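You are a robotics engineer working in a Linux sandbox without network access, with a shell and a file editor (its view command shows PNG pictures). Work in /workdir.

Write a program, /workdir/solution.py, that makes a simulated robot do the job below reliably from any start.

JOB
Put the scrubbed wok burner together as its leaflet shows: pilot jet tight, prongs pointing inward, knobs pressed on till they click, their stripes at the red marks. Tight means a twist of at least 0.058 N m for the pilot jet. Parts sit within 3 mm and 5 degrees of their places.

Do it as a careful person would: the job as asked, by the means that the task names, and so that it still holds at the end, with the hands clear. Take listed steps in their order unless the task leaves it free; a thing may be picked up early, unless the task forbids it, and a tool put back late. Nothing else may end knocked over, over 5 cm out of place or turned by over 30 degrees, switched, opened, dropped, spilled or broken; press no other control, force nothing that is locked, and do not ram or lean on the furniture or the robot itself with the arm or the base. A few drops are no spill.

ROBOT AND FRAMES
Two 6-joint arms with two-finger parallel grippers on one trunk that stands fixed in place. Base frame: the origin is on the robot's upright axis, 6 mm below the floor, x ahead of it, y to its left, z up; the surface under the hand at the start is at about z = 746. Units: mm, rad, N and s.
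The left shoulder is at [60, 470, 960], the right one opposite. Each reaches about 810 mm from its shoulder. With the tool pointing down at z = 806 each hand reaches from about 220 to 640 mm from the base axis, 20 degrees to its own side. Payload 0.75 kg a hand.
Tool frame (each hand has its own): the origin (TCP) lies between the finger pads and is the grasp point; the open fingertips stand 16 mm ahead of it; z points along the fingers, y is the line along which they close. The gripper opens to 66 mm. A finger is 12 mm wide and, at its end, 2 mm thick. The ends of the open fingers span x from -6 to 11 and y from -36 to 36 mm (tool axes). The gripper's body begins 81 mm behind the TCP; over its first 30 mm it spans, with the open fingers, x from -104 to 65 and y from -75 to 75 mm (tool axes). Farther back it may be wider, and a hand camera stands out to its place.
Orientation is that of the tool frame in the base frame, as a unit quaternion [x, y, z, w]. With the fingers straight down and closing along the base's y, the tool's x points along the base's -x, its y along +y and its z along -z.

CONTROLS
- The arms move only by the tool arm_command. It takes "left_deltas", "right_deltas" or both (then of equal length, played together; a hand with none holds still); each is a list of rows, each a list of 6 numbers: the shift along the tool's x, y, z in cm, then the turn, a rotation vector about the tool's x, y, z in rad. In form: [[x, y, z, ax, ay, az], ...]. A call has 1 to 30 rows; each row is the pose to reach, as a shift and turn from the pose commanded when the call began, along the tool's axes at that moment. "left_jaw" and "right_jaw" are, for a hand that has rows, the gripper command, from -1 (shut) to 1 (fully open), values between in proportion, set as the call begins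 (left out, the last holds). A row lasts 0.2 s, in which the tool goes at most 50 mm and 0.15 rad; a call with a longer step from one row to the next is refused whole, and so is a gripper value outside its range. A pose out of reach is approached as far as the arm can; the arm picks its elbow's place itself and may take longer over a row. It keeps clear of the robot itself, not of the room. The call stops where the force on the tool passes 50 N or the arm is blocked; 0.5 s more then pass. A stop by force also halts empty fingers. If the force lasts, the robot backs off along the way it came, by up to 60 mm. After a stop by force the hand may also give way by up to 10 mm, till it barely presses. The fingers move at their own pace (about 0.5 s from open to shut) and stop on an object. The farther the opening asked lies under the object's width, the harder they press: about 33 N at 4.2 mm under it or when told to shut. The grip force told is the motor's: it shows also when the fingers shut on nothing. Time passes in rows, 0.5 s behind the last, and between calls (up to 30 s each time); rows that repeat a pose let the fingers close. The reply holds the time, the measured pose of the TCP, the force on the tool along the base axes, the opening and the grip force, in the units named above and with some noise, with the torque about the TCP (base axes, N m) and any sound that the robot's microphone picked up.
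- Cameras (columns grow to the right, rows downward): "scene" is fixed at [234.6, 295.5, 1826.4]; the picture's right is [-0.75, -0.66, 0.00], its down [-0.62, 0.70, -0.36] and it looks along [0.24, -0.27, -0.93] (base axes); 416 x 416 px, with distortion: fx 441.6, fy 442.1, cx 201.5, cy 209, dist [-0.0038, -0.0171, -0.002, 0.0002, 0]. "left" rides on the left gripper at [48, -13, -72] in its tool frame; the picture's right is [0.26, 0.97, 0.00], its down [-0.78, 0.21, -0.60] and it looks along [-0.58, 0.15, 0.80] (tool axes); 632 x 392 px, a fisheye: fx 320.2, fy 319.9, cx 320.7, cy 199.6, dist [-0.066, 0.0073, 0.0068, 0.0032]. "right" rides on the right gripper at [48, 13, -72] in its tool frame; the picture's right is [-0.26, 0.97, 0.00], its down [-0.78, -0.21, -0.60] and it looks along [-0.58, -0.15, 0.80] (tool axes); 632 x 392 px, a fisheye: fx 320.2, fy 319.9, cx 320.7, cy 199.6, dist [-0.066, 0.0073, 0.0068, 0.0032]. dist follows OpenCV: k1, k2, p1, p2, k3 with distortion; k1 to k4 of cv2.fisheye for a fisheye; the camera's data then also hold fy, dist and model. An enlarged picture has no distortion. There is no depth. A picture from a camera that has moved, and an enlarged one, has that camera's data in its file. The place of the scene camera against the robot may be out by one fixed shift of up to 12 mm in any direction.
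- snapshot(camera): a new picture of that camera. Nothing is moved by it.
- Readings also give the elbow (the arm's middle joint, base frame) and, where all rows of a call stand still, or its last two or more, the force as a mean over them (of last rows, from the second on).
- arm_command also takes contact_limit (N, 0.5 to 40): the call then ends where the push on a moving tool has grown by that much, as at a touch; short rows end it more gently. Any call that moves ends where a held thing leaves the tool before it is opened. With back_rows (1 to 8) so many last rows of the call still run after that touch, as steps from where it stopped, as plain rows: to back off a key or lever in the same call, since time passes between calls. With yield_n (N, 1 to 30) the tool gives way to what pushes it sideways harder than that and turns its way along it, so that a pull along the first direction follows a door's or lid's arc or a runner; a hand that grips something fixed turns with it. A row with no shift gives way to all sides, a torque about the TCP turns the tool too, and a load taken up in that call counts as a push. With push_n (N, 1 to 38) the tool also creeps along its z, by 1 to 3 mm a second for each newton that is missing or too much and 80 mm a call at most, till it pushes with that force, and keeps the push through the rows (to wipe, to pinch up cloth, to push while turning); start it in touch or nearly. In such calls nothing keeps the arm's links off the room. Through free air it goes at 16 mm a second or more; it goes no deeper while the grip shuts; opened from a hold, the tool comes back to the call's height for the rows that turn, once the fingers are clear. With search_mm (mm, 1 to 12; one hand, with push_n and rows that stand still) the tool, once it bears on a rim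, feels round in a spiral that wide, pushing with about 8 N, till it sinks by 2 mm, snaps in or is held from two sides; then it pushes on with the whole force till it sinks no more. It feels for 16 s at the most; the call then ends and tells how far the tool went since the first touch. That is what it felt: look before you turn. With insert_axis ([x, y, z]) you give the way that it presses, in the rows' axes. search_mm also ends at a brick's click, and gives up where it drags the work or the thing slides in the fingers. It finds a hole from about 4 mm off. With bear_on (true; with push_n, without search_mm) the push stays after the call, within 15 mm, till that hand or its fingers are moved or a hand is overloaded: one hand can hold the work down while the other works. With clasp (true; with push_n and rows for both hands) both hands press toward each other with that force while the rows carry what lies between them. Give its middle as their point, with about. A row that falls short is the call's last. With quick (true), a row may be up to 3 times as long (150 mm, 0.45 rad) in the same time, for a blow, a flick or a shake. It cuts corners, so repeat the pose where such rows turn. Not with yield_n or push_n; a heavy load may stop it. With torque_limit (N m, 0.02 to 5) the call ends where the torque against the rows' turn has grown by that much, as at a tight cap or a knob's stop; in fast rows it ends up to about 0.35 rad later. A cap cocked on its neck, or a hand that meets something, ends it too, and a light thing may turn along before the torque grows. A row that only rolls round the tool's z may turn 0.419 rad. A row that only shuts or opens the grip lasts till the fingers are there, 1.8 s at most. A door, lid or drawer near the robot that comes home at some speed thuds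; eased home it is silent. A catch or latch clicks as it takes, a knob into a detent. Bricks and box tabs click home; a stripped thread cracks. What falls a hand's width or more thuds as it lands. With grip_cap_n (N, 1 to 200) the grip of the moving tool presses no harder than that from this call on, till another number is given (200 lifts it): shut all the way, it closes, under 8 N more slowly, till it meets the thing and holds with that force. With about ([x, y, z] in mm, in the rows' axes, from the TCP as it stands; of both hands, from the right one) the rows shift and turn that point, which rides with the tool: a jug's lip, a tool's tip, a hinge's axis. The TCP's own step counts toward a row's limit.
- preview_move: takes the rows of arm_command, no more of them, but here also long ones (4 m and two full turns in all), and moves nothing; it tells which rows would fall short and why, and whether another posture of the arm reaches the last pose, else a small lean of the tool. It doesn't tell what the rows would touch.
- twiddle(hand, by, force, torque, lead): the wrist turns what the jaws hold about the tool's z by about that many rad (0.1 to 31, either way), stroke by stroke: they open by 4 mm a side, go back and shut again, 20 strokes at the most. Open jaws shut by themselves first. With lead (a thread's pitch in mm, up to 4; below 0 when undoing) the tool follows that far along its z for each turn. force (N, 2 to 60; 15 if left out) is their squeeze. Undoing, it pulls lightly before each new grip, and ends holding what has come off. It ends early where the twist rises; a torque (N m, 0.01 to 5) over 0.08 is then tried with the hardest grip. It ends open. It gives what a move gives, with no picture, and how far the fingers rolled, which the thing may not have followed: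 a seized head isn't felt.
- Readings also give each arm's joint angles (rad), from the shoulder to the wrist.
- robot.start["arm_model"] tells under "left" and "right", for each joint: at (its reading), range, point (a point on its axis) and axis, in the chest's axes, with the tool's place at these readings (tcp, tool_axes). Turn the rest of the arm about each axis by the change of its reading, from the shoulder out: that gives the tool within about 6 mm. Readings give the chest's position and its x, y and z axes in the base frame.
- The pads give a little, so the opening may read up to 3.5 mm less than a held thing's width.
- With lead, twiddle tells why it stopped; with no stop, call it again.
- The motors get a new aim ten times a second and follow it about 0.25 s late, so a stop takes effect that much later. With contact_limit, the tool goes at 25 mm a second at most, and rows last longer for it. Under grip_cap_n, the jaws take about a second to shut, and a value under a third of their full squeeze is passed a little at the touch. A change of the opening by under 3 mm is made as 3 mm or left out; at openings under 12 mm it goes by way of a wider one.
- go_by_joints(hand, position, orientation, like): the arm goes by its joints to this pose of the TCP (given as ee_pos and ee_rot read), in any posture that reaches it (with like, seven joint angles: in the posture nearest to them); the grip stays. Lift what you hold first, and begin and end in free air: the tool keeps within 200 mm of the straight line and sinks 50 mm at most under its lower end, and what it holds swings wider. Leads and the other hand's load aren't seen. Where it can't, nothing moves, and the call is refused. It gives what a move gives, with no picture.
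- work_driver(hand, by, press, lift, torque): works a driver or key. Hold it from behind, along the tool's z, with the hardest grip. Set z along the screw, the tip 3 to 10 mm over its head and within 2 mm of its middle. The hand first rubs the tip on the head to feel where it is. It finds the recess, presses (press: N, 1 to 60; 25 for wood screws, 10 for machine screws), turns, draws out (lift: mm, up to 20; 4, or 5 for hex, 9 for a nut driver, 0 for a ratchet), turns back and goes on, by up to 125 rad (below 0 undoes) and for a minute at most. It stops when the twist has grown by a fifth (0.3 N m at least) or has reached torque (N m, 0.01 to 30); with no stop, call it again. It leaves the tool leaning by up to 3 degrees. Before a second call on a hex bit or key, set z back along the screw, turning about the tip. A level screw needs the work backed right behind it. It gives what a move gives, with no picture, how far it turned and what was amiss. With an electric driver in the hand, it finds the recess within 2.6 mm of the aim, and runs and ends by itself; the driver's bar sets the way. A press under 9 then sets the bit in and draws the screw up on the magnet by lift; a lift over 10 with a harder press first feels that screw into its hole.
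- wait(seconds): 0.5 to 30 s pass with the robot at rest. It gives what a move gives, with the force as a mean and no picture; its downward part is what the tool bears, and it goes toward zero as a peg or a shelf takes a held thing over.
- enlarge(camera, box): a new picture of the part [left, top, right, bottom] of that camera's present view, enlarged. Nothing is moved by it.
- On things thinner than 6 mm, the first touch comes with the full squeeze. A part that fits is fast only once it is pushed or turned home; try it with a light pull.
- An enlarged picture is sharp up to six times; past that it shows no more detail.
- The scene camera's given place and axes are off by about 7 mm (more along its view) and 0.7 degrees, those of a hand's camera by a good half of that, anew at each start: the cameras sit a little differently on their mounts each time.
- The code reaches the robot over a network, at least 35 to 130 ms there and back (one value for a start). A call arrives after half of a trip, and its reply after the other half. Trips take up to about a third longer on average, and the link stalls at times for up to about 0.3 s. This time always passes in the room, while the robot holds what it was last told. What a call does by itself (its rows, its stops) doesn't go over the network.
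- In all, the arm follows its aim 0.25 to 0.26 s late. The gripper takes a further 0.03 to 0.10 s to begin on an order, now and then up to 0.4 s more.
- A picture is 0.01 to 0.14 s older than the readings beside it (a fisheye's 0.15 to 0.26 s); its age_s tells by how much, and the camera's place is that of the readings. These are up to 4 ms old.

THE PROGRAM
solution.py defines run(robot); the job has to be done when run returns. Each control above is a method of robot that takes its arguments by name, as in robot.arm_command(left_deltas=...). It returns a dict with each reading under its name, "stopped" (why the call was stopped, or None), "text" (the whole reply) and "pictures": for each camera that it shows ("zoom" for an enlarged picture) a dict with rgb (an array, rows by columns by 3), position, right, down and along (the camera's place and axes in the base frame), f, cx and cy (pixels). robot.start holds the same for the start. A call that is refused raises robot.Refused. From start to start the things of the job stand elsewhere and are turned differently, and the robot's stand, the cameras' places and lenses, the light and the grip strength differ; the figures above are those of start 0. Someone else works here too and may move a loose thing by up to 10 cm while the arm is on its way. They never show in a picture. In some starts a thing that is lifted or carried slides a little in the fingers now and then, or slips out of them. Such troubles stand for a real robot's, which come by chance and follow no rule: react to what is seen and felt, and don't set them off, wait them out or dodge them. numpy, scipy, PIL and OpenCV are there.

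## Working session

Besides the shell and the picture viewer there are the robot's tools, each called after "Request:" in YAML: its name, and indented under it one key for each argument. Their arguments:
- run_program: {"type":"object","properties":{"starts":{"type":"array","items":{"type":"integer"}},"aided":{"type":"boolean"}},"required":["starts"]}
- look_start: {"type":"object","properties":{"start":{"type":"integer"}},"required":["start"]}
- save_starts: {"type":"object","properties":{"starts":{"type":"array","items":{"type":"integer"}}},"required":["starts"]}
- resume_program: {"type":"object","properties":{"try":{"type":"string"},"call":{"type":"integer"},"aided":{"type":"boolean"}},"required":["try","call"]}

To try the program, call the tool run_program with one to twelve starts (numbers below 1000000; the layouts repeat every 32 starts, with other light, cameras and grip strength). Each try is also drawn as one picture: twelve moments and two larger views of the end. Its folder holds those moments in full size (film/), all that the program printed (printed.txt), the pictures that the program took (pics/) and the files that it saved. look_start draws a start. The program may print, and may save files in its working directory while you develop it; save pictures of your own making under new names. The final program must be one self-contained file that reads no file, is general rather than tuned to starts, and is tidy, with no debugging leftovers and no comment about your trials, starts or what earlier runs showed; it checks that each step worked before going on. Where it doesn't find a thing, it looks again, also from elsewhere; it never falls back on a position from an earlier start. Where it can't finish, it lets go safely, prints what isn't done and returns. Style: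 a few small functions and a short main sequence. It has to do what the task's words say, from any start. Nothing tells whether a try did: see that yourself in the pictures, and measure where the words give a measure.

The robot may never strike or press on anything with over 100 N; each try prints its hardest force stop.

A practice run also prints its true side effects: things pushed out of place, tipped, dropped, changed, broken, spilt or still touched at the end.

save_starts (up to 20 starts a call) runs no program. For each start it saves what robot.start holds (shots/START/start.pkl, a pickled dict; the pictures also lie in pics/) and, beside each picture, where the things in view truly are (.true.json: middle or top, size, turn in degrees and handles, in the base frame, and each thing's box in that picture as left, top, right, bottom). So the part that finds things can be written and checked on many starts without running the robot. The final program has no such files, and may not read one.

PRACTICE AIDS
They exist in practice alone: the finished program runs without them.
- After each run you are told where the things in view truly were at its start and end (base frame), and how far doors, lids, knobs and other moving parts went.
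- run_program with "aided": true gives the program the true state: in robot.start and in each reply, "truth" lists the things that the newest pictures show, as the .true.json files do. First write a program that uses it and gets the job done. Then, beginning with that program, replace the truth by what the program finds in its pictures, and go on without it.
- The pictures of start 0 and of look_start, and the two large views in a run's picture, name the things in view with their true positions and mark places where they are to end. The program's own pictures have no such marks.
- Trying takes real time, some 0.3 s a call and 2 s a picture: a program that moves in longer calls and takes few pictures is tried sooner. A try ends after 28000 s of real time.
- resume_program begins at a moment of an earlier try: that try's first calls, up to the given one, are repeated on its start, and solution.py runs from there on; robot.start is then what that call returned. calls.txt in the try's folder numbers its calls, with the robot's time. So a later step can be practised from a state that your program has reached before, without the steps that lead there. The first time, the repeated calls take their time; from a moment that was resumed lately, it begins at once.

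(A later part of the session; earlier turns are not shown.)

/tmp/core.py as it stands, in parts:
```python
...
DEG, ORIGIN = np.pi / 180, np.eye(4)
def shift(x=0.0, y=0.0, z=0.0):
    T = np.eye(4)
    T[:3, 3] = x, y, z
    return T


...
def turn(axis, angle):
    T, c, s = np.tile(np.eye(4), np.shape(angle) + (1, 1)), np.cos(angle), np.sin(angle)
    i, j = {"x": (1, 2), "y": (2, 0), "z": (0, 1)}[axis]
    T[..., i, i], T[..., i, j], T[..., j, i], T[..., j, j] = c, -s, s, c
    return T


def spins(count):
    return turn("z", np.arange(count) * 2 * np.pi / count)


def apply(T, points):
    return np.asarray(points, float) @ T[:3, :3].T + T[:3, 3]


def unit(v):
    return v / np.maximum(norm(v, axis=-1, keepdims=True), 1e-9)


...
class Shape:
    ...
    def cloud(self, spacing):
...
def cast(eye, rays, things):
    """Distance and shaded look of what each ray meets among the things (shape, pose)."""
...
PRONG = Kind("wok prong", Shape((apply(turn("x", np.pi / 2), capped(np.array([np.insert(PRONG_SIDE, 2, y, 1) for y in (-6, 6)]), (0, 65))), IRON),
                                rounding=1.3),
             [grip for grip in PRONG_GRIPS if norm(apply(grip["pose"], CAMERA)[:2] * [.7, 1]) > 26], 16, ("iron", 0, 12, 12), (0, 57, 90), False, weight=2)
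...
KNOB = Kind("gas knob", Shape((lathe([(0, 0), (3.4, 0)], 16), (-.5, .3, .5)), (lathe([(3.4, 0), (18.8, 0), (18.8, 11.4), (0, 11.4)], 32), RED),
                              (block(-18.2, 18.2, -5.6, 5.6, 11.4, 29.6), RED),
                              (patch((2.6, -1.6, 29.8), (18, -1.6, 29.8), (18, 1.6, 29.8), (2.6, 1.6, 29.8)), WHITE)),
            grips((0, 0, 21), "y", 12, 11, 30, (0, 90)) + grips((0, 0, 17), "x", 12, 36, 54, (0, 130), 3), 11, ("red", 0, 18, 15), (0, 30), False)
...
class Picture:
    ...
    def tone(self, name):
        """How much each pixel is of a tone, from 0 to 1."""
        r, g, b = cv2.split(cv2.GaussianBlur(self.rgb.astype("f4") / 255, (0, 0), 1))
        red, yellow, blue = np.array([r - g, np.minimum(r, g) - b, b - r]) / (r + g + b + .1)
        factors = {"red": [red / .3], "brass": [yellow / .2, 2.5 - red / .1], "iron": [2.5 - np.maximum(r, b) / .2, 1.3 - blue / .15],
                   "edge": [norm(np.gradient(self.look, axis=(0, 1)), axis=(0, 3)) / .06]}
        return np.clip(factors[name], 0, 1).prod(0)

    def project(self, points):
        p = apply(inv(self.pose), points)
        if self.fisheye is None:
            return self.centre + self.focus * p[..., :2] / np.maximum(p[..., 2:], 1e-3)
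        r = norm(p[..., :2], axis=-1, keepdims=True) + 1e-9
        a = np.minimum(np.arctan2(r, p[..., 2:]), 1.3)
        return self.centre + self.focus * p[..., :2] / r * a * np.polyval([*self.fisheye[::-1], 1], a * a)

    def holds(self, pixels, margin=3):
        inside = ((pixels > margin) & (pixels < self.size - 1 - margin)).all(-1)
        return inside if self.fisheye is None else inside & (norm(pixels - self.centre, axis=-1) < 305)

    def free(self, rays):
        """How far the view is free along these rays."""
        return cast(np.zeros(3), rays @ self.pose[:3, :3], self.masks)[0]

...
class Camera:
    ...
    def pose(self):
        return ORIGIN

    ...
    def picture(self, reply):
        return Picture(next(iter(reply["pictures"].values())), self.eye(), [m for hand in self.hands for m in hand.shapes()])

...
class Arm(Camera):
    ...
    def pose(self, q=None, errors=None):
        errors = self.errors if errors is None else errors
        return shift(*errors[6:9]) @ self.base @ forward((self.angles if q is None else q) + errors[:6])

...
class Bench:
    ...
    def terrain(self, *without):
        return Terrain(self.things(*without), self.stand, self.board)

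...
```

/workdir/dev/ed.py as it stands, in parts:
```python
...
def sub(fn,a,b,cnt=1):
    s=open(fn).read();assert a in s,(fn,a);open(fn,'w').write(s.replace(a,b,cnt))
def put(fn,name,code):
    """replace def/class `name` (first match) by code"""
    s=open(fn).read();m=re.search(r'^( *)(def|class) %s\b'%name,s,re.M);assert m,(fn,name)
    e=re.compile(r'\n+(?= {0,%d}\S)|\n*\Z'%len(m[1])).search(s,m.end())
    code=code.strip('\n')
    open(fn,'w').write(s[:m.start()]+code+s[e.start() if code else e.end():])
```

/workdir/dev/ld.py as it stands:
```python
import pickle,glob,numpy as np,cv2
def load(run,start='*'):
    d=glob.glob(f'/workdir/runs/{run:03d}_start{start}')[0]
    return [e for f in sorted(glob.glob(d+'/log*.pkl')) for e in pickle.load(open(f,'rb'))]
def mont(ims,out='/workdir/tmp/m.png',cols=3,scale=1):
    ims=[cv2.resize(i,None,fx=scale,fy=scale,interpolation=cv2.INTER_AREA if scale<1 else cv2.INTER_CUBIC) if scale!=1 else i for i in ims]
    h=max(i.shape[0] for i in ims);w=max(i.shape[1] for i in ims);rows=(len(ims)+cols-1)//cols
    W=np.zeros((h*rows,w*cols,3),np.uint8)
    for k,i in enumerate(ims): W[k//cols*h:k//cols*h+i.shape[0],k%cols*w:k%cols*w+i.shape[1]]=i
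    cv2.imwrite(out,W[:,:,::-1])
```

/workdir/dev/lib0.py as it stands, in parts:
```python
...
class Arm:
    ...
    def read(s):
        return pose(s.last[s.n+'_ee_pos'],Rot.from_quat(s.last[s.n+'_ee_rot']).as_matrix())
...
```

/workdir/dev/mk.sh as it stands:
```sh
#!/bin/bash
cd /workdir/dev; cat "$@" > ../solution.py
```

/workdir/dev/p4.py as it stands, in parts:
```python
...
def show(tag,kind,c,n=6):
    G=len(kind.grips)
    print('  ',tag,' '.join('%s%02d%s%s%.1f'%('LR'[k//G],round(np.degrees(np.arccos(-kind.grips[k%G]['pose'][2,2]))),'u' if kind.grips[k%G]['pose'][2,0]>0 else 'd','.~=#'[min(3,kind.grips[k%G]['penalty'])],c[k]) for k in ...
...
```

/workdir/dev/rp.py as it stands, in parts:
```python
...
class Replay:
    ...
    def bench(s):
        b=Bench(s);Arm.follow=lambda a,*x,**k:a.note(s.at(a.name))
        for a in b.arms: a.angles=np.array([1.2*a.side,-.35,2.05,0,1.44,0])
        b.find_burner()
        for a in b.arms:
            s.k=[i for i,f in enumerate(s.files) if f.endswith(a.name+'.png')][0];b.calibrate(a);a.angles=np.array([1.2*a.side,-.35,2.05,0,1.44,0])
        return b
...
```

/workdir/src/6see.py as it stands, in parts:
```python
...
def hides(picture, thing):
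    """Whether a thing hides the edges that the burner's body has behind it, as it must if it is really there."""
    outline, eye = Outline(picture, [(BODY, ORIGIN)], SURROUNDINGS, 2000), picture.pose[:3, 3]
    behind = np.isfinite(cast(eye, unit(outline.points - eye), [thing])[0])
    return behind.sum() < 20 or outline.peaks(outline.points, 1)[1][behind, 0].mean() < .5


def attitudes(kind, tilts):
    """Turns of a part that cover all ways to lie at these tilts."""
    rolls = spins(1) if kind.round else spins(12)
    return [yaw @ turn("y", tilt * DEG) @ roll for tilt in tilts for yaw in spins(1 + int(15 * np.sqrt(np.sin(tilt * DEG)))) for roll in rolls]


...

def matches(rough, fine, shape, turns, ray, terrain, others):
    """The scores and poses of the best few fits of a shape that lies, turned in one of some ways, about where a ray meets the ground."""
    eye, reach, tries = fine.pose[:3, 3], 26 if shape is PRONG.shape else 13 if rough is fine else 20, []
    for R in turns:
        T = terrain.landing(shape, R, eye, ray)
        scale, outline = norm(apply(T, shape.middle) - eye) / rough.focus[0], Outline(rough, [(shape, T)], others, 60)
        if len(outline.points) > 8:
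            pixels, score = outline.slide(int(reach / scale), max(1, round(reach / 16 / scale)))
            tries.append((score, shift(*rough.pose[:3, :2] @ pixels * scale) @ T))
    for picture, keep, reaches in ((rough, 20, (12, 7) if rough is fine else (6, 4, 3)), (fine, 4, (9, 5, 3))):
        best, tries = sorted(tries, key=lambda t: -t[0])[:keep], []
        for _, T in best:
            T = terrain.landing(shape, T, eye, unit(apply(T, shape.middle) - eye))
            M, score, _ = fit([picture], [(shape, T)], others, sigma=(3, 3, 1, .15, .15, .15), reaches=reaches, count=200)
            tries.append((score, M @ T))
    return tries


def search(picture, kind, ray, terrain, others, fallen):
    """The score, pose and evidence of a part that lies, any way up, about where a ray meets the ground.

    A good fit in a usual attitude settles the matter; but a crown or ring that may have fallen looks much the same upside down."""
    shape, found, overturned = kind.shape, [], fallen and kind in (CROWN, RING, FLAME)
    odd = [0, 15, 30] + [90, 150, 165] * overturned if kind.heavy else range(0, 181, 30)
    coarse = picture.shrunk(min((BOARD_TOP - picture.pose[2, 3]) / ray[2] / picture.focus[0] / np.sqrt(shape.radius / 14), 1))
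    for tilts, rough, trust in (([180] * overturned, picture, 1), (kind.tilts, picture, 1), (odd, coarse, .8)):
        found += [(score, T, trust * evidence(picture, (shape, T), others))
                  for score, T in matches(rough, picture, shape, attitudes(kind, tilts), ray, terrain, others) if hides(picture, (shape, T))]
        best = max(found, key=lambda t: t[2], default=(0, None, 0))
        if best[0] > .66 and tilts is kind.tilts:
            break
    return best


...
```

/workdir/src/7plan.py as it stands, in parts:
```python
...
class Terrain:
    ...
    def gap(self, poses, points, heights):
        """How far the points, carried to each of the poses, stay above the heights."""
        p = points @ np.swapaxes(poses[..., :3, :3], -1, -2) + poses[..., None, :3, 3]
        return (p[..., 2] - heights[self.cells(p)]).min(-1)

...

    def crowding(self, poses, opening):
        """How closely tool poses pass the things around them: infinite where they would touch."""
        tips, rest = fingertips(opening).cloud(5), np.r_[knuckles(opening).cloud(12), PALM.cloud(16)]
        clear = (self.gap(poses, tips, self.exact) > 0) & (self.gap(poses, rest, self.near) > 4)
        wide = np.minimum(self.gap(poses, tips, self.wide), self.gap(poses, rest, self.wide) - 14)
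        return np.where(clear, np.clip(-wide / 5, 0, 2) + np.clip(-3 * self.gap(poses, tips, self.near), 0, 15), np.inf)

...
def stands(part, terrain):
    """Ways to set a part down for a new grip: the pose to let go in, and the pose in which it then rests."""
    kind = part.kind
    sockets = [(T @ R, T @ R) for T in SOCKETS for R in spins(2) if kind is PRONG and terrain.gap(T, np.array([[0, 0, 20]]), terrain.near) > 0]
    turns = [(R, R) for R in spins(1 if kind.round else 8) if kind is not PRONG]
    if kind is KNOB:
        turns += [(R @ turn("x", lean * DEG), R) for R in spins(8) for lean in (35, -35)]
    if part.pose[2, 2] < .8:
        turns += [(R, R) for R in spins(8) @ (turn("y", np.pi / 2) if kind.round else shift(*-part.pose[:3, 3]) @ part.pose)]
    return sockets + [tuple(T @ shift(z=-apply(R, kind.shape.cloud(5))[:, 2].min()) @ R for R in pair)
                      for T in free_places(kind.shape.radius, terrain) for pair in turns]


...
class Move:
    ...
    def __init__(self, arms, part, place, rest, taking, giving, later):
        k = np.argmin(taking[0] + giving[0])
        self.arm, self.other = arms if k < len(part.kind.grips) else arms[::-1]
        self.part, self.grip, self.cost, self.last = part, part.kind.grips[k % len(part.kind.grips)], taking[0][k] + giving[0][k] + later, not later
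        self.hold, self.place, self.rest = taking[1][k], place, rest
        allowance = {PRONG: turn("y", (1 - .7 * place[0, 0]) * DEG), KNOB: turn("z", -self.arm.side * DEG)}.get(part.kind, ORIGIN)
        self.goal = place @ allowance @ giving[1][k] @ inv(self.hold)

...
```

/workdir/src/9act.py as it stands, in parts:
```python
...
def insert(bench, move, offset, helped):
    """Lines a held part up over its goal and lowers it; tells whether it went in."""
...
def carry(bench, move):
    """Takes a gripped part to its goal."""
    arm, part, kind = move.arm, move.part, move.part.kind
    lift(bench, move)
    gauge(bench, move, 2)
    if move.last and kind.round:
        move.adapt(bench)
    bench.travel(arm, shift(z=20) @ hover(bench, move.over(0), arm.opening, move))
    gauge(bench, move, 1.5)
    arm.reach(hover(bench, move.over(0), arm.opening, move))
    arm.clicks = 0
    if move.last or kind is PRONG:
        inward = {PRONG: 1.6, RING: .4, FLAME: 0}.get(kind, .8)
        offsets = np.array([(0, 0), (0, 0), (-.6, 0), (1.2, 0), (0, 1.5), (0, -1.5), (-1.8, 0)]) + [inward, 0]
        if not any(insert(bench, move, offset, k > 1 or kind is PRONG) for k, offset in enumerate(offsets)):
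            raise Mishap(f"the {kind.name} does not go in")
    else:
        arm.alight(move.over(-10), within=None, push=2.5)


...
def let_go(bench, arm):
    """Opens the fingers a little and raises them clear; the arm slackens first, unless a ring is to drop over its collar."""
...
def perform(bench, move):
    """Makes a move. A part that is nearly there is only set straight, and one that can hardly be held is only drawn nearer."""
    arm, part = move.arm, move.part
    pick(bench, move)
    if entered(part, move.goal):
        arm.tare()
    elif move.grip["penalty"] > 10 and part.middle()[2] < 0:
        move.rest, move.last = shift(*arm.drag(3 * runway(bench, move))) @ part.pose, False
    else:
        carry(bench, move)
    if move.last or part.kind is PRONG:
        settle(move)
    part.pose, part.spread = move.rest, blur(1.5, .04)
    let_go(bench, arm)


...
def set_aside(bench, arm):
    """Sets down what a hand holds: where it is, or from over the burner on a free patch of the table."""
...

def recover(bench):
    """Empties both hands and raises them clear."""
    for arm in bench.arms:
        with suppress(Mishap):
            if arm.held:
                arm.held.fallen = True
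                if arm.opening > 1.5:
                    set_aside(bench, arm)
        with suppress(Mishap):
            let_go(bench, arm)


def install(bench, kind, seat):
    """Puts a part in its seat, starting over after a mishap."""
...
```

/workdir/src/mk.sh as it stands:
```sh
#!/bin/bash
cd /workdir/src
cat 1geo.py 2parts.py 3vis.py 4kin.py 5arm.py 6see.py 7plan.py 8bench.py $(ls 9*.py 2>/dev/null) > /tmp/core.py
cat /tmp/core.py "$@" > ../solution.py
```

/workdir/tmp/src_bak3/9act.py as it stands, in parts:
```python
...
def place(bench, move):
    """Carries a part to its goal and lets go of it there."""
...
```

```bash
cd /workdir; cat src/chaos.py src/full.py src/dbg.py; cat dev/k1.py dev/br.py dev/lq.sh
```

```text
class Skip(BaseException): pass
def main(robot):
    rng=np.random.default_rng(int(abs(robot.start['left_ee_pos'][0]*1e3+robot.start['right_ee_pos'][2]*10)))
    P={JET:.4,INNER:.4,CROWN:.4,RING:.3,FLAME:.3,GUARD:.6,PRONG:.75,KNOB:.6};todo=[0];_LIM[:]=[999,9000];lim=[0,0]
    s0=Arm.send
    def snd(s,aims,*a,**k):
        if _N[0]>lim[0]>0 and not any(x.held for x in s.hands) and 'locate' in [f.name for f in traceback.extract_stack()]: raise Skip
        st=[f.name for f in traceback.extract_stack()]
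        if todo[0] and s.held and 'travel' in st and 'carry' in st and 'watch' not in st and len(aims)>7:
            todo[0]-=1
            if not todo[0] or lim[1]:
                todo[0]=0;n=int(rng.integers(2,len(aims)-1));s0(s,aims[:n]);say('DROP',s.held.kind.name,s.held.middle())
                s0(s,aims[n:n+2],s.opening+14);s.jaws(0);s.relax();raise Mishap('dropped it')
        s0(s,aims,*a,**k)
    Arm.send=snd
    global carry,search,locate
    c0,se0,l0=carry,search,locate
    def carry(b,m): lim[1]=m.last;c0(b,m)
    def search(picture,kind,ray,terrain,others,*a):
        r=se0(picture,kind,ray,terrain,others,*a)
        if lim[0]: pickle.dump(dict(png=cv2.imencode('.png',picture.rgb)[1],pose=picture.pose,focus=picture.focus,centre=picture.centre,fisheye=picture.fisheye,masks=[P for _,P in picture.masks],op=[x.opening for x in _B[0].arms],kind=kind.name,ray=ray,others=[(_KINDS[id(s)].name,P) for s,P in others if id(s) in _KINDS],result=r,truth=dict(_truth)),open('s%04d.pkl'%_N[0],'wb'))
        return r
    def locate(*a):
        try: l0(*a)
        except Mishap as e:
            if 'found' in str(e): raise Skip
            raise
    b=Bench(robot);prepare(b);keep(b);failed=[]
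    for kind,seat in STEPS:
        if {CROWN:INNER,FLAME:RING}.get(kind) in failed: continue
        say('STEP',kind.name);todo[0]=(rng.random()<P[kind])*int(rng.integers(1,3));lim[0]=_N[0]+480+150*(kind is JET);before=[p.fallen for p in b.parts]
        try: install(b,kind,seat)
        except (Skip,Mishap):
            lim[0]=9999;say('MISHAP SKIPPED IT');failed.append(kind);recover(b)
            for a in b.arms: a.stops=0
            c=[p for p in b.parts if p.kind is kind and p.seat is None];([p for p in c if p.pose is None or p.fallen]+c)[0].seat=seat
            b.parts=[p for p in b.parts if p.pose is not None or p.seat is None]
        keep(b)
    print('failed',[k.name for k in failed])
    if not failed: lim[0]=9999;review(b)
    for a in b.arms: b.park(a,.6)
def main(robot):
    global install,prepare
    _i,_p=install,prepare
    def install(b,kind,seat): say('STEP',kind.name);_i(b,kind,seat);keep(b)
    def prepare(b): _p(b);keep(b)
    _run(robot)
import pickle,time as _t,traceback,os
np.set_printoptions(suppress=True,linewidth=220,precision=1)
_L=open('log.txt','w');_N=[0,0];_T0=_t.time();_B=[];_truth={};_TT={}
def say(*a): print('[%d]'%_N[0],*a,file=_L,flush=True)
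class _R:
    def __init__(s,r): s.r=r;s.start=r.start;s.Refused=r.Refused
    def __getattr__(s,n):
        def f(**k):
            if _t.time()-_T0>_LIM[1]: raise Cut
            t=_t.time();x=getattr(s.r,n)(**k);_N[0]+=1;_TT[n]=_TT.get(n,0)+_t.time()-t
            if n in('snapshot','enlarge'):
                if x.get('truth'): _truth['t']=x['truth'];_world(x['truth'])
            else:
                ex=[l for l in x['text'].split('\n') if not l.startswith(('time','left_','right_','chest','truth','stops so')) and 'joints allow' not in l]
                if ex or x['stopped']: say('!!',x['stopped'],ex)
            return x
        return f
def _draw(pic,things,others):
    I=(255*(pic.rgb/255.)**.7).astype('u1')
    for th,ot in zip(things,others):
        o=Outline(pic,[th],ot)
        if not len(o.points): continue
        pl,st=o.peaks(o.points,3);now=pic.project(o.points)
        good=(st*np.exp(-(pl-(now*o.normal).sum(1)[:,None])**2/4.5)).max(1)
        for p,g in zip(now,good): cv2.circle(I,tuple(int(v) for v in p*16),10,(0,255,0) if g>.4 else (255,0,255),-1,cv2.LINE_AA,4)
    cv2.putText(I,str(_N[0]),(4,20),0,.7,(255,255,0),2);cv2.imwrite('o%04d.jpg'%_N[0],I[...,::-1])
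def _tw(T): return twist_of(T)*[1,1,1,57.3,57.3,57.3]
_KINDS={id(k.shape):k for k in (JET,INNER,CROWN,RING,FLAME,GUARD,PRONG,KNOB)}
def _tr(kind,T):
    if 'W' not in _truth: return ''
    c=[(apply(_truth['W'],t['centre'])-apply(T,kind.shape.middle),t['tilt']) for t in _truth.get('t',[]) if t['name']==kind.name]
    return 'truth%s t%d'%min(c,key=lambda x:norm(x[0])) if c else ''
_track=track
def track(picture,shape,T,spread,others,doubt):
    r=_track(picture,shape,T,spread,others,doubt);k=_KINDS[id(shape)];m=apply(T,shape.middle)
    say('  track',k.name,'%.2f'%r[0],'moved',_tw(about(-m,r[1]@inv(T))),'sd',np.sqrt(np.diag(r[2]))*[1,1,1,57,57,57],'at',r[1][:3,3],'t%.1f'%np.degrees(np.arccos(min(1,r[1][2,2]))),_tr(k,r[1]))
    _draw(picture,[(shape,r[1]),(BODY,ORIGIN)],[others,[(shape,r[1]),*others[1:]]])
    nm=lambda L:[(_KINDS[id(s)].name,P) for s,P in L if id(s) in _KINDS]
    pickle.dump(dict(png=cv2.imencode('.png',picture.rgb)[1],pose=picture.pose,focus=picture.focus,centre=picture.centre,fisheye=picture.fisheye,masks=[P for _,P in picture.masks],op=[a.opening for a in _B[0].arms],kind=k.name,T=T,spread=spread,others=nm(others),doubt=doubt,result=r),open('t%04d.pkl'%_N[0],'wb'))
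    return r
_fit=fit
def fit(pictures,things,*a,**k):
    r=_fit(pictures,things,*a,**k)
    if things[0][0] is BODY and len(a)==5 and norm(twist_of(r[0])*[1,1,0,0,0,100])>1.5: say('  SLID %.2f'%r[1],_tw(r[0]))
    if things[0][0] is BODY and len(a)==4: say('  lock %.2f'%r[1],_tw(about(-a[1],r[0])),'sd',np.sqrt(np.diag(r[2]))[:3])
    return r
_search=search
def search(picture,kind,ray,terrain,others,*a):
    r=_search(picture,kind,ray,terrain,others,*a)
    if r[1] is None: say('  search',kind.name,'none');return r
    say('  search',kind.name,'%.2f'%r[0],r[1][:3,3],'t%.0f'%np.degrees(np.arccos(min(1,r[1][2,2]))),_tr(kind,r[1]));_draw(picture,[(kind.shape,r[1])],[others]);return r
def _wrap(owner,name,before=None,after=None):
    f=owner[name] if isinstance(owner,dict) else getattr(owner,name)
    def g(*a,**k):
        if before: say(name,*before(*a,**k))
        n=_N[0];r=f(*a,**k)
        if after: say(' ',name,'n=%d'%(_N[0]-n),*after(r,*a,**k))
        return r
    owner.__setitem__(name,g) if isinstance(owner,dict) else setattr(owner,name,g)
def _mv(b,m,*a):
    return (m.part.kind.name,m.arm.name,'slant %.0f'%np.degrees(np.arccos(-m.hold[2,2])),'up' if m.hold[2,0]>0 else 'down','w',m.grip['width'],'op',m.arm.opening,'cost %.1f'%m.cost,'last' if m.last else 'stand',m.goal[:3,3],'time',m.arm.reply['time'],'real %.0f'%(_t.time()-_T0))
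_wrap(globals(),'pick',_mv);_wrap(globals(),'carry',_mv);_wrap(Arm,'drag',None,lambda r,s,w:(w,r,s.reply[s.name+'_wrist_force']));_wrap(Bench,'facets',None,lambda r,*a:('%.0f'%(np.degrees(np.angle(r))/6),[t['yaw'] for t in _truth.get('t',[]) if 'jet' in t['name']]))
_wrap(Arm,'lower',None,lambda r,s,goal,point=Arm.PAD,*a,**k:(r,'F %.1f/%.1f'%(s.support,s.idle),apply(s.pose(),point)-apply(goal,point),_tw(s.pose()@inv(goal))[3:],'q',np.array2string(s.angles,precision=2)))
_wrap(Arm,'feel',None,lambda r,s,floor,point,*a,**k:(r,'F %.1f'%(s.support-s.idle),apply(s.pose(),point)))
_wrap(Arm,'press',None,lambda r,s,point,f:(f,'F',s.reply[s.name+'_wrist_force'],'%.1f'%(s.support-s.idle),apply(s.pose(),point)))
_wrap(globals(),'insert',None,lambda r,b,m,*a:(r,misfit(m.part,m.goal)))
_wrap(globals(),'seated',None,lambda r,p,seat:(r,misfit(p,seat)))
_wrap(Arm,'jaws',None,lambda r,s,o,*a,**k:(o,s.opening,s.reply[s.name+'_grasp_force']))
_wrap(Bench,'triangulate',None,lambda r,b,p,g:(p.pose[:3,3],'t%.1f'%np.degrees(np.arccos(min(1,p.pose[2,2]))),_tr(p.kind,p.pose)))
_wrap(Bench,'rethink',None,lambda r,*a:(r,))
def _cal(r,b,s):
    d=np.array([_tw(A@s.pose(q)@s.mount@B) for q,A,B,_ in s.sightings]);return (s.name,len(d),'rms',np.array2string(np.sqrt((d*d).mean(0)),precision=2),s.errors[:6]*57.3,s.errors[6:12],s.errors[12:]*57.3,'mount',s.mount[:3,3])
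_wrap(Bench,'calibrate',None,_cal)
_send=Arm.send;_S=[]
def _snd(s,aims,*a,**k):
    try: _send(s,aims,*a,**k)
    finally: _S.append(dict(n=_N[0],arm=s.name,aim=s.aim,q=s.angles,way=s.way,lead=s.lead(s.angles),load=s.load,t=s.reply['time'],pose=s.pose(),F=s.reply[s.name+'_wrist_force'],M=s.reply[s.name+'_ft_torque'],op=s.opening,g=s.reply[s.name+'_grasp_force'],by=[f.name for f in traceback.extract_stack()[-6:-1]]))
Arm.send=_snd
_mi=Mishap.__init__
_LIM=[7,4200]
class Cut(BaseException): pass
def _minit(s,*a):
    say('MISHAP',*a);_mi(s,*a);_LIM[0]-=1
    if _B: keep(_B[0])
    if _LIM[0]<=0: raise Cut
Mishap.__init__=_minit
_bi=Bench.__init__
def _binit(s,r): _B.append(s);_bi(s,r)
Bench.__init__=_binit
def keep(b):
    pickle.dump(dict(W=_truth.get('W'),scene=b.scene.mount,board=b.board,arms=[{k:v for k,v in a.__dict__.items() if k not in('robot','hands','lens','held','latest')} for a in b.arms],held=[a.held and b.parts.index(a.held) for a in b.arms],parts=[(p.pose,p.spread,p.seat,p.fast) for p in b.parts],n=_N[0]),open('k%04d.pkl'%_N[0],'wb'));say('KEPT')
def restore(robot,run,n):
    import glob
    d=sorted(glob.glob('/workdir/runs/%s*'%run))[0];k=pickle.load(open(d+'/k%04d.pkl'%n,'rb'));robot.start=pickle.load(open(d+'/start.pkl','rb'));pickle.dump(robot.start,open('start.pkl','wb'))
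    b=Bench(robot);b.scene.mount=k['scene'];_N[0]=n;b.board=k.get('board',ORIGIN)
    if k['W'] is not None: _truth['W']=k['W']
    for a,x,h in zip(b.arms,k['arms'],k.get('held',[None]*2)): a.__dict__.update(x);a.held=None if h is None else b.parts[h]
    b.stand=b.arms[0].base@inv(b.arms[0].shoulder)
    for p,x in zip(b.parts,k['parts']): p.pose,p.spread,p.seat,p.fast=x
    return b
def _world(L):
    t=[t for t in L if 'body' in t['name']]
    if t: t=t[0];_truth['W']=inv(shift(*t['centre'][:2],t['foot_top_z'][0]+45)@turn('z',(t['yaw']+90)*DEG)@shift(17.5))
_run=run
def run(robot):
    _world(robot.start.get('truth',[]))
    pickle.dump(robot.start,open('start.pkl','wb'))
    try: main(_R(robot))
    except Cut: print('CUT')
    except Exception as e: say('CRASH',traceback.format_exc());print('CRASH',repr(e)[:80]);keep(_B[0])
    finally: pickle.dump(_S,open('sends.pkl','wb'));print('real %.0f s'%(_t.time()-_T0))
from util import *
import glob
class Rb: pass
def kload(run,n):
    d='/workdir/runs/'+run;k=pickle.load(open(d+'/k%04d.pkl'%n,'rb'));r=Rb();r.start=pickle.load(open(d+'/start.pkl','rb'))
    b=Bench(r);b.scene.mount=k['scene'];b.board=k['board']
    for a,x in zip(b.arms,k['arms']): a.__dict__.update(x)
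    b.stand=b.arms[0].base@inv(b.arms[0].shoulder);b.parts=b.parts[12-len(k['parts']):]
    for p,x in zip(b.parts,k['parts']): p.pose,p.spread,p.seat,p.fast=x
    return b
def chain(b,p,seat):
    w='';t0=time.time();T=p.pose
    for _ in range(6):
        m=plan(b,p,seat)
        if not m: w+='XXX';break
        w+=' %s%02d%s%s/%d'%(m.arm.name[0],round(np.degrees(np.arccos(-m.hold[2,2]))),'u' if m.hold[2,0]>0 else 'd','.~=#'[min(3,m.grip['penalty'])],m.grip['width']);p.pose=m.rest
        if m.last: w+=' c%.0f'%m.cost;break
        w+=str(np.round(m.rest[:2,3]).astype(int))
    p.pose=T;return w+' %.0fs'%(time.time()-t0)
if __name__=='__main__':
  for s,n,k in ((128,1006,1),(129,552,0),(130,1001,3),(135,989,2),(140,942,1),(148,910,3),(135,1114,3),(138,829,1)):
    b=kload('053_start%d'%s,n)
    for p in b.parts:
        if p.kind is PRONG and p.pose is not None and p.pose[2,2]<.8 and p.seat is None: print(s,n,np.round(p.middle()),p.pose[2,:3],chain(b,p,SOCKETS[k]),flush=True)
import sys,re,glob,os
AB={'pilot jet':'J','inner burner':'I','flame crown':'C','burner ring':'R','flame ring':'F','wind guard':'G','wok prong':'P','gas knob':'K'}
for pat in sys.argv[1:]:
  for d in sorted(glob.glob('/workdir/runs/%s'%(pat if '_' in pat else pat+'*')),key=lambda d:int(d.split('start')[1])):
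    o=[];nf=0
    for l in open(d+'/log.txt'):
        m=re.match(r'\[(\d+)\] +(.*)',l)
        if not m: continue
        n,l=m[1],m[2]
        if l.startswith('facets'): nf+=1;continue
        if nf and not l.startswith(('jaws','lock','SLID')): o.append('T%d'%(nf-1));nf=0
        if l.startswith('STEP'): o.append('|%s@%s'%(AB[l[5:]],n))
        elif m:=re.match(r'pick (\w+ \w+) (\w)\w+ slant (\d+) (\w)\w+ w (\d+).*(last|stand)',l): o.append(m[2].upper()+m[3]+m[4]+({'4':'#' if 'ring' in m[1] else '','55':'=','40':'#','36':'='}.get(m[5],''))+('>' if m[6]=='stand' else ''))
        elif l.startswith('insert n'): o[-1]+='+' if 'True' in l else '-'
        elif l.startswith('MISHAP'): o.append('!%s@%s'%('_'.join(l.split()[-2:]),n))
        elif l.startswith('DROP'): o.append('DROP')
        elif l.startswith('drag'): o.append('drag')
        elif l.startswith('CRASH'): o.append('CRASH')
        elif l.startswith('!!'):
            if 'snap' in l: o[-1]+='*'
            else: o.append('!!'+re.sub(r"\W+",'_',l[3:].replace('None',''))[:30])
        elif l.startswith('search') and o: o[-1]+='?'
    print(os.path.basename(d)[9:]+':',re.sub(r'\?{4,}',lambda m:'?%d'%len(m[0]),' '.join(o).replace('DROP !dropped_it','DROP')),'end@'+n)
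#!/bin/bash
/workdir/dev/lg.sh "$@" | grep -v 'KEPT\|SLID' | sed -E 's/moved \[[^]]*\] //; s/track \w+ \w+/T/; s/search \w+ \w+/S/; s/ n=[0-9]+//; s/triangulate/TRI/' | cut -c1-80
```

```bash
cd /workdir; cp -r src tmp/src_bak13; cat > /tmp/e.py <<'EOF'
import sys;sys.path.insert(0,'/workdir/dev')
from ed import *
sub('7plan.py','''        turns += [(R, R) for R in spins(8) @ (turn("y", np.pi / 2) if kind.round else shift(*-part.pose[:3, 3]) @ part.pose)]
''','''        lying = {PRONG: [turn("y", 57 * DEG), *turn("x", [np.pi / 2, -np.pi / 2])], KNOB: [shift(*-part.pose[:3, 3]) @ part.pose]}
        turns += [(R, R) for tilt in lying.get(kind, [turn("y", np.pi / 2)]) for R in spins(8) @ tilt]
''')
sub('7plan.py','''        self.hold, self.place, self.rest = taking[1][k], place, rest
''','''        self.hold, self.place, self.rest = taking[1][k], place, rest
        self.fitted = self.last or part.kind is PRONG and place[2, 2] > .9
''')
sub('9act.py','if move.last or kind is PRONG:','if move.fitted:')
sub('9act.py','if move.last or part.kind is PRONG:','if move.fitted:')
put('9act.py','recover','''
def recover(bench):
    """Empties both hands and raises them clear; what has slipped out is first looked for below."""
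    for arm in bench.arms:
        with suppress(Mishap):
            if part := arm.held:
                part.fallen = True
                if arm.opening > 1.5:
                    set_aside(bench, arm)
                part.pose = bench.terrain(part).sunk(part.kind.shape, part.pose)
        with suppress(Mishap):
            let_go(bench, arm)
''')
sub('7plan.py','''    def crowding(self''','''    def sunk(self, shape, T):
        """The pose of a shape after a straight fall."""
        return shift(z=-max(self.gap(T, shape.cloud(5), self.firm), 0)) @ T

    def crowding(self''')
sub('6see.py','''def attitudes(''','''def tinted(picture, kind, T, others):
    """Whether a picture has the tone of a kind of part where that should show."""
    eye, points = picture.pose[:3, 3], apply(T, kind.shape.cloud(5))
    rays, pixels = unit(points - eye), picture.project(points)
    shown = (np.minimum(cast(eye, rays, others)[0], picture.free(rays)) > norm(points - eye, axis=1)) & picture.holds(pixels)
    return picture.tone(kind.spot[0])[tuple(np.rint(pixels[shown]).astype(int).T[::-1])].sum() > .45 * shown.sum()


def attitudes(''')
sub('6see.py','''terrain, others) if hides(picture, (shape, T))]''','''terrain, others)
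                  if hides(picture, (shape, T)) and (kind is not PRONG or tinted(picture, kind, T, others))]''')
EOF
python3 /tmp/e.py; src/mk.sh dbg.py chaos.py; cd dev; OMP_NUM_THREADS=1 timeout 550 python3 k1.py
```

```text
128 1006 [158. 104. -39.] [-0.   -1.    0.01] XXX 0s
129 552 [-54. 180. -37.] [ 0.03  1.   -0.  ]  l80d#/20[-260  160] l60u#/55[-71  71] l35d=/55 c13 7s
130 1001 [-18. 134. -30.] [-0.83  0.01  0.56] XXX 0s
135 989 [-18. 165. -38.] [-0.01 -1.    0.03]  l100u#/20[-260    0] l45u#/55[-71  71] l25d=/55 c4 7s
140 942 [-56. 332. -32.] [-0.84  0.    0.55] XXX 3s
148 910 [-36. 134. -15.] [-0.3   0.61 -0.73]  l110d#/20[-260  160] l60u#/55[-71  71]XXX 5s
135 1114 [ -6. 153.   1.] [-0.48 -0.09 -0.87]  l115d#/20[-260  -80] r50d#/55 c11 7s
138 829 [-25.  72.  54.] [ 0.3  -0.95 -0.08] XXX 0s
```

```bash
cd /workdir/dev; cat util.py; OMP_NUM_THREADS=1 timeout 570 python3 s6.py
```

```text
import sys,pickle,glob,time
sys.path.insert(0,'/tmp');sys.path.insert(1,'/workdir/dev')
from core import *
from ld import mont
np.set_printoptions(suppress=True,linewidth=200,precision=2)
def draw(pic,outl,scale=1,gamma=.7):
    I=(255*(pic.rgb/255.)**gamma).astype('u1')
    if scale!=1: I=cv2.resize(I,None,fx=scale,fy=scale,interpolation=cv2.INTER_CUBIC)
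    for o in outl:
        if not len(o.points): continue
        pl,st=o.peaks(o.points,3);now=pic.project(o.points)
        good=(st*np.exp(-(pl-(now*o.normal).sum(1)[:,None])**2/4.5)).max(1)
        for p,g in zip(now,good): cv2.circle(I,tuple(int(v) for v in ((p+.5)*scale-.5)*16),12,(0,255,0) if g>.4 else (255,0,255),-1,cv2.LINE_AA,4)
    return I
import json
def world(s):
    t=[t for t in json.load(open(f'/workdir/shots/{s}/pics/000_scene.true.json'))['things'] if 'body' in t['name']][0]
    return inv(shift(*t['centre'][:2],t['foot_top_z'][0]+45)@turn('z',(t['yaw']+90)*DEG)@shift(17.5))
def tload(run,n):
    d=pickle.load(open(sorted(glob.glob(('/workdir/runs/%s*'%run).replace('/*','')))[0]+'/t%04d.pkl'%n,'rb'))
    P=d['pose'];data=dict(rgb=cv2.imdecode(d['png'],1),position=P[:3,3],right=P[:3,0],down=P[:3,1],along=P[:3,2],f=d['focus'][0],fy=d['focus'][1],cx=d['centre'][0]+.5,cy=d['centre'][1]+.5)
    if d['fisheye'] is not None: data.update(model='fisheye',dist=d['fisheye'])
    p=Picture(data);sh=[s for o in d['op'] for s in (fingertips(round(o)),knuckles(round(o)),PALM)];p.masks=list(zip(sh,d['masks']));return p,d
def crop(p,shape,T,scale,gamma=.5,dots=True,pad=15):
    o=Outline(p,[(shape,T)]);I=draw(p,[o] if dots else [],scale,gamma);px=p.project(apply(T,shape.quads.reshape(-1,3)))
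    a,b=np.maximum(px.min(0)-pad,0).astype(int)*scale,(px.max(0)+pad).astype(int)*scale;return I[a[1]:b[1],a[0]:b[0]]
def sheet(L,fn,cols):
    H=max(i.shape[0] for i in L);W=max(i.shape[1] for i in L);L=[np.pad(i,((0,H-i.shape[0]),(0,W-i.shape[1]),(0,0))) for i in L]
    while len(L)%cols: L.append(L[0]*0)
    cv2.imwrite(fn,np.vstack([np.hstack(L[i:i+cols]) for i in range(0,len(L),cols)])[...,::-1])
import re
KINDS={k.name:k for k in (JET,INNER,CROWN,RING,FLAME,GUARD,PRONG,KNOB)}
def tracks(runs,kind,lo=.5):
    """(run,n,picture,d,true middle,true tilt)"""
    for run in runs:
        for l in open(sorted(glob.glob('/workdir/runs/%s*'%run))[0]+'/log.txt'):
            m=re.match(r'\[(\d+)\] +track %s (\S+) .*truth\[(.*)\] t(\d+)'%kind.name,l)
            if m and float(m[2])>lo:
                off=np.array(m[3].split(),float)
                if norm(off)<9:
                    p,d=tload(run,int(m[1]));d['others']=[(BODY,ORIGIN),*SURROUNDINGS,*[(KINDS[k].shape,T) for k,T in d['others']]]
                    yield run,int(m[1]),p,d,apply(d['result'][1],kind.shape.middle)+off,int(m[4])
def sload(run,n):
    d=pickle.load(open('/workdir/runs/%s/s%04d.pkl'%(run,n),'rb'))
    P=d['pose'];data=dict(rgb=cv2.imdecode(d['png'],1),position=P[:3,3],right=P[:3,0],down=P[:3,1],along=P[:3,2],f=d['focus'][0],fy=d['focus'][1],cx=d['centre'][0]+.5,cy=d['centre'][1]+.5)
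    if d['fisheye'] is not None: data.update(model='fisheye',dist=d['fisheye'])
    p=Picture(data);sh=[s for o in d['op'] for s in (fingertips(round(o)),knuckles(round(o)),PALM)];p.masks=list(zip(sh,d['masks']))
    d['true']=[(apply(d['truth']['W'],t['centre']),t['tilt']) for t in d['truth']['t'] if t['name']==d['kind']]
    d['back']=[(BODY,ORIGIN),*SURROUNDINGS,*[(KINDS[k].shape,T) for k,T in d['others']]];return p,d
('burner ring', 'S', True) 7 [0.72 0.75 0.86 0.87 0.96 0.97]
('burner ring', 'T', True) 145 [0.66 0.77 0.88 0.93 0.95 0.98]
('flame crown', 'S', True) 27 [0.27 0.57 0.78 0.79 0.82 0.94]
('flame crown', 'T', True) 148 [0.52 0.64 0.77 0.83 0.88 0.95]
('flame ring', 'S', True) 3 [0.71 0.71 0.72 0.72 0.79 0.85]
('flame ring', 'T', True) 128 [0.39 0.52 0.64 0.71 0.77 0.86]
('gas knob', 'S', True) 18 [0.65 0.7  0.84 0.89 0.92 0.95]
('gas knob', 'T', True) 506 [0.66 0.76 0.84 0.87 0.89 0.93]
('inner burner', 'S', True) 8 [0.74 0.75 0.81 0.84 0.96 0.99]
('inner burner', 'T', True) 140 [0.62 0.71 0.85 0.94 0.98 1.  ]
('pilot jet', 'S', False) 1 [0.57 0.57 0.57 0.57 0.57 0.57]
('pilot jet', 'S', True) 13 [0.6  0.66 0.77 0.8  0.86 0.91]
('pilot jet', 'T', True) 162 [0.56 0.64 0.78 0.84 0.88 0.92]
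('wok prong', 'S', False) 108 [0.   0.09 0.28 0.47 0.76 0.97]
('wok prong', 'S', True) 77 [0.5  0.54 0.72 0.81 0.92 0.97]
('wok prong', 'T', True) 720 [0.26 0.57 0.81 0.89 0.94 0.97]
```

```bash
cd /workdir; src/mk.sh dbg.py full.py; python3 -c "import ast;ast.parse(open('solution.py').read())"; python3 -m pyflakes /tmp/core.py 2>&1 | head; awk 'length>160' /tmp/core.py | wc -l; df -h /workdir | tail -1
```

```text
python3.13: No module named pyflakes
1
/dev/vda        252G   18G   64G  22% /
```

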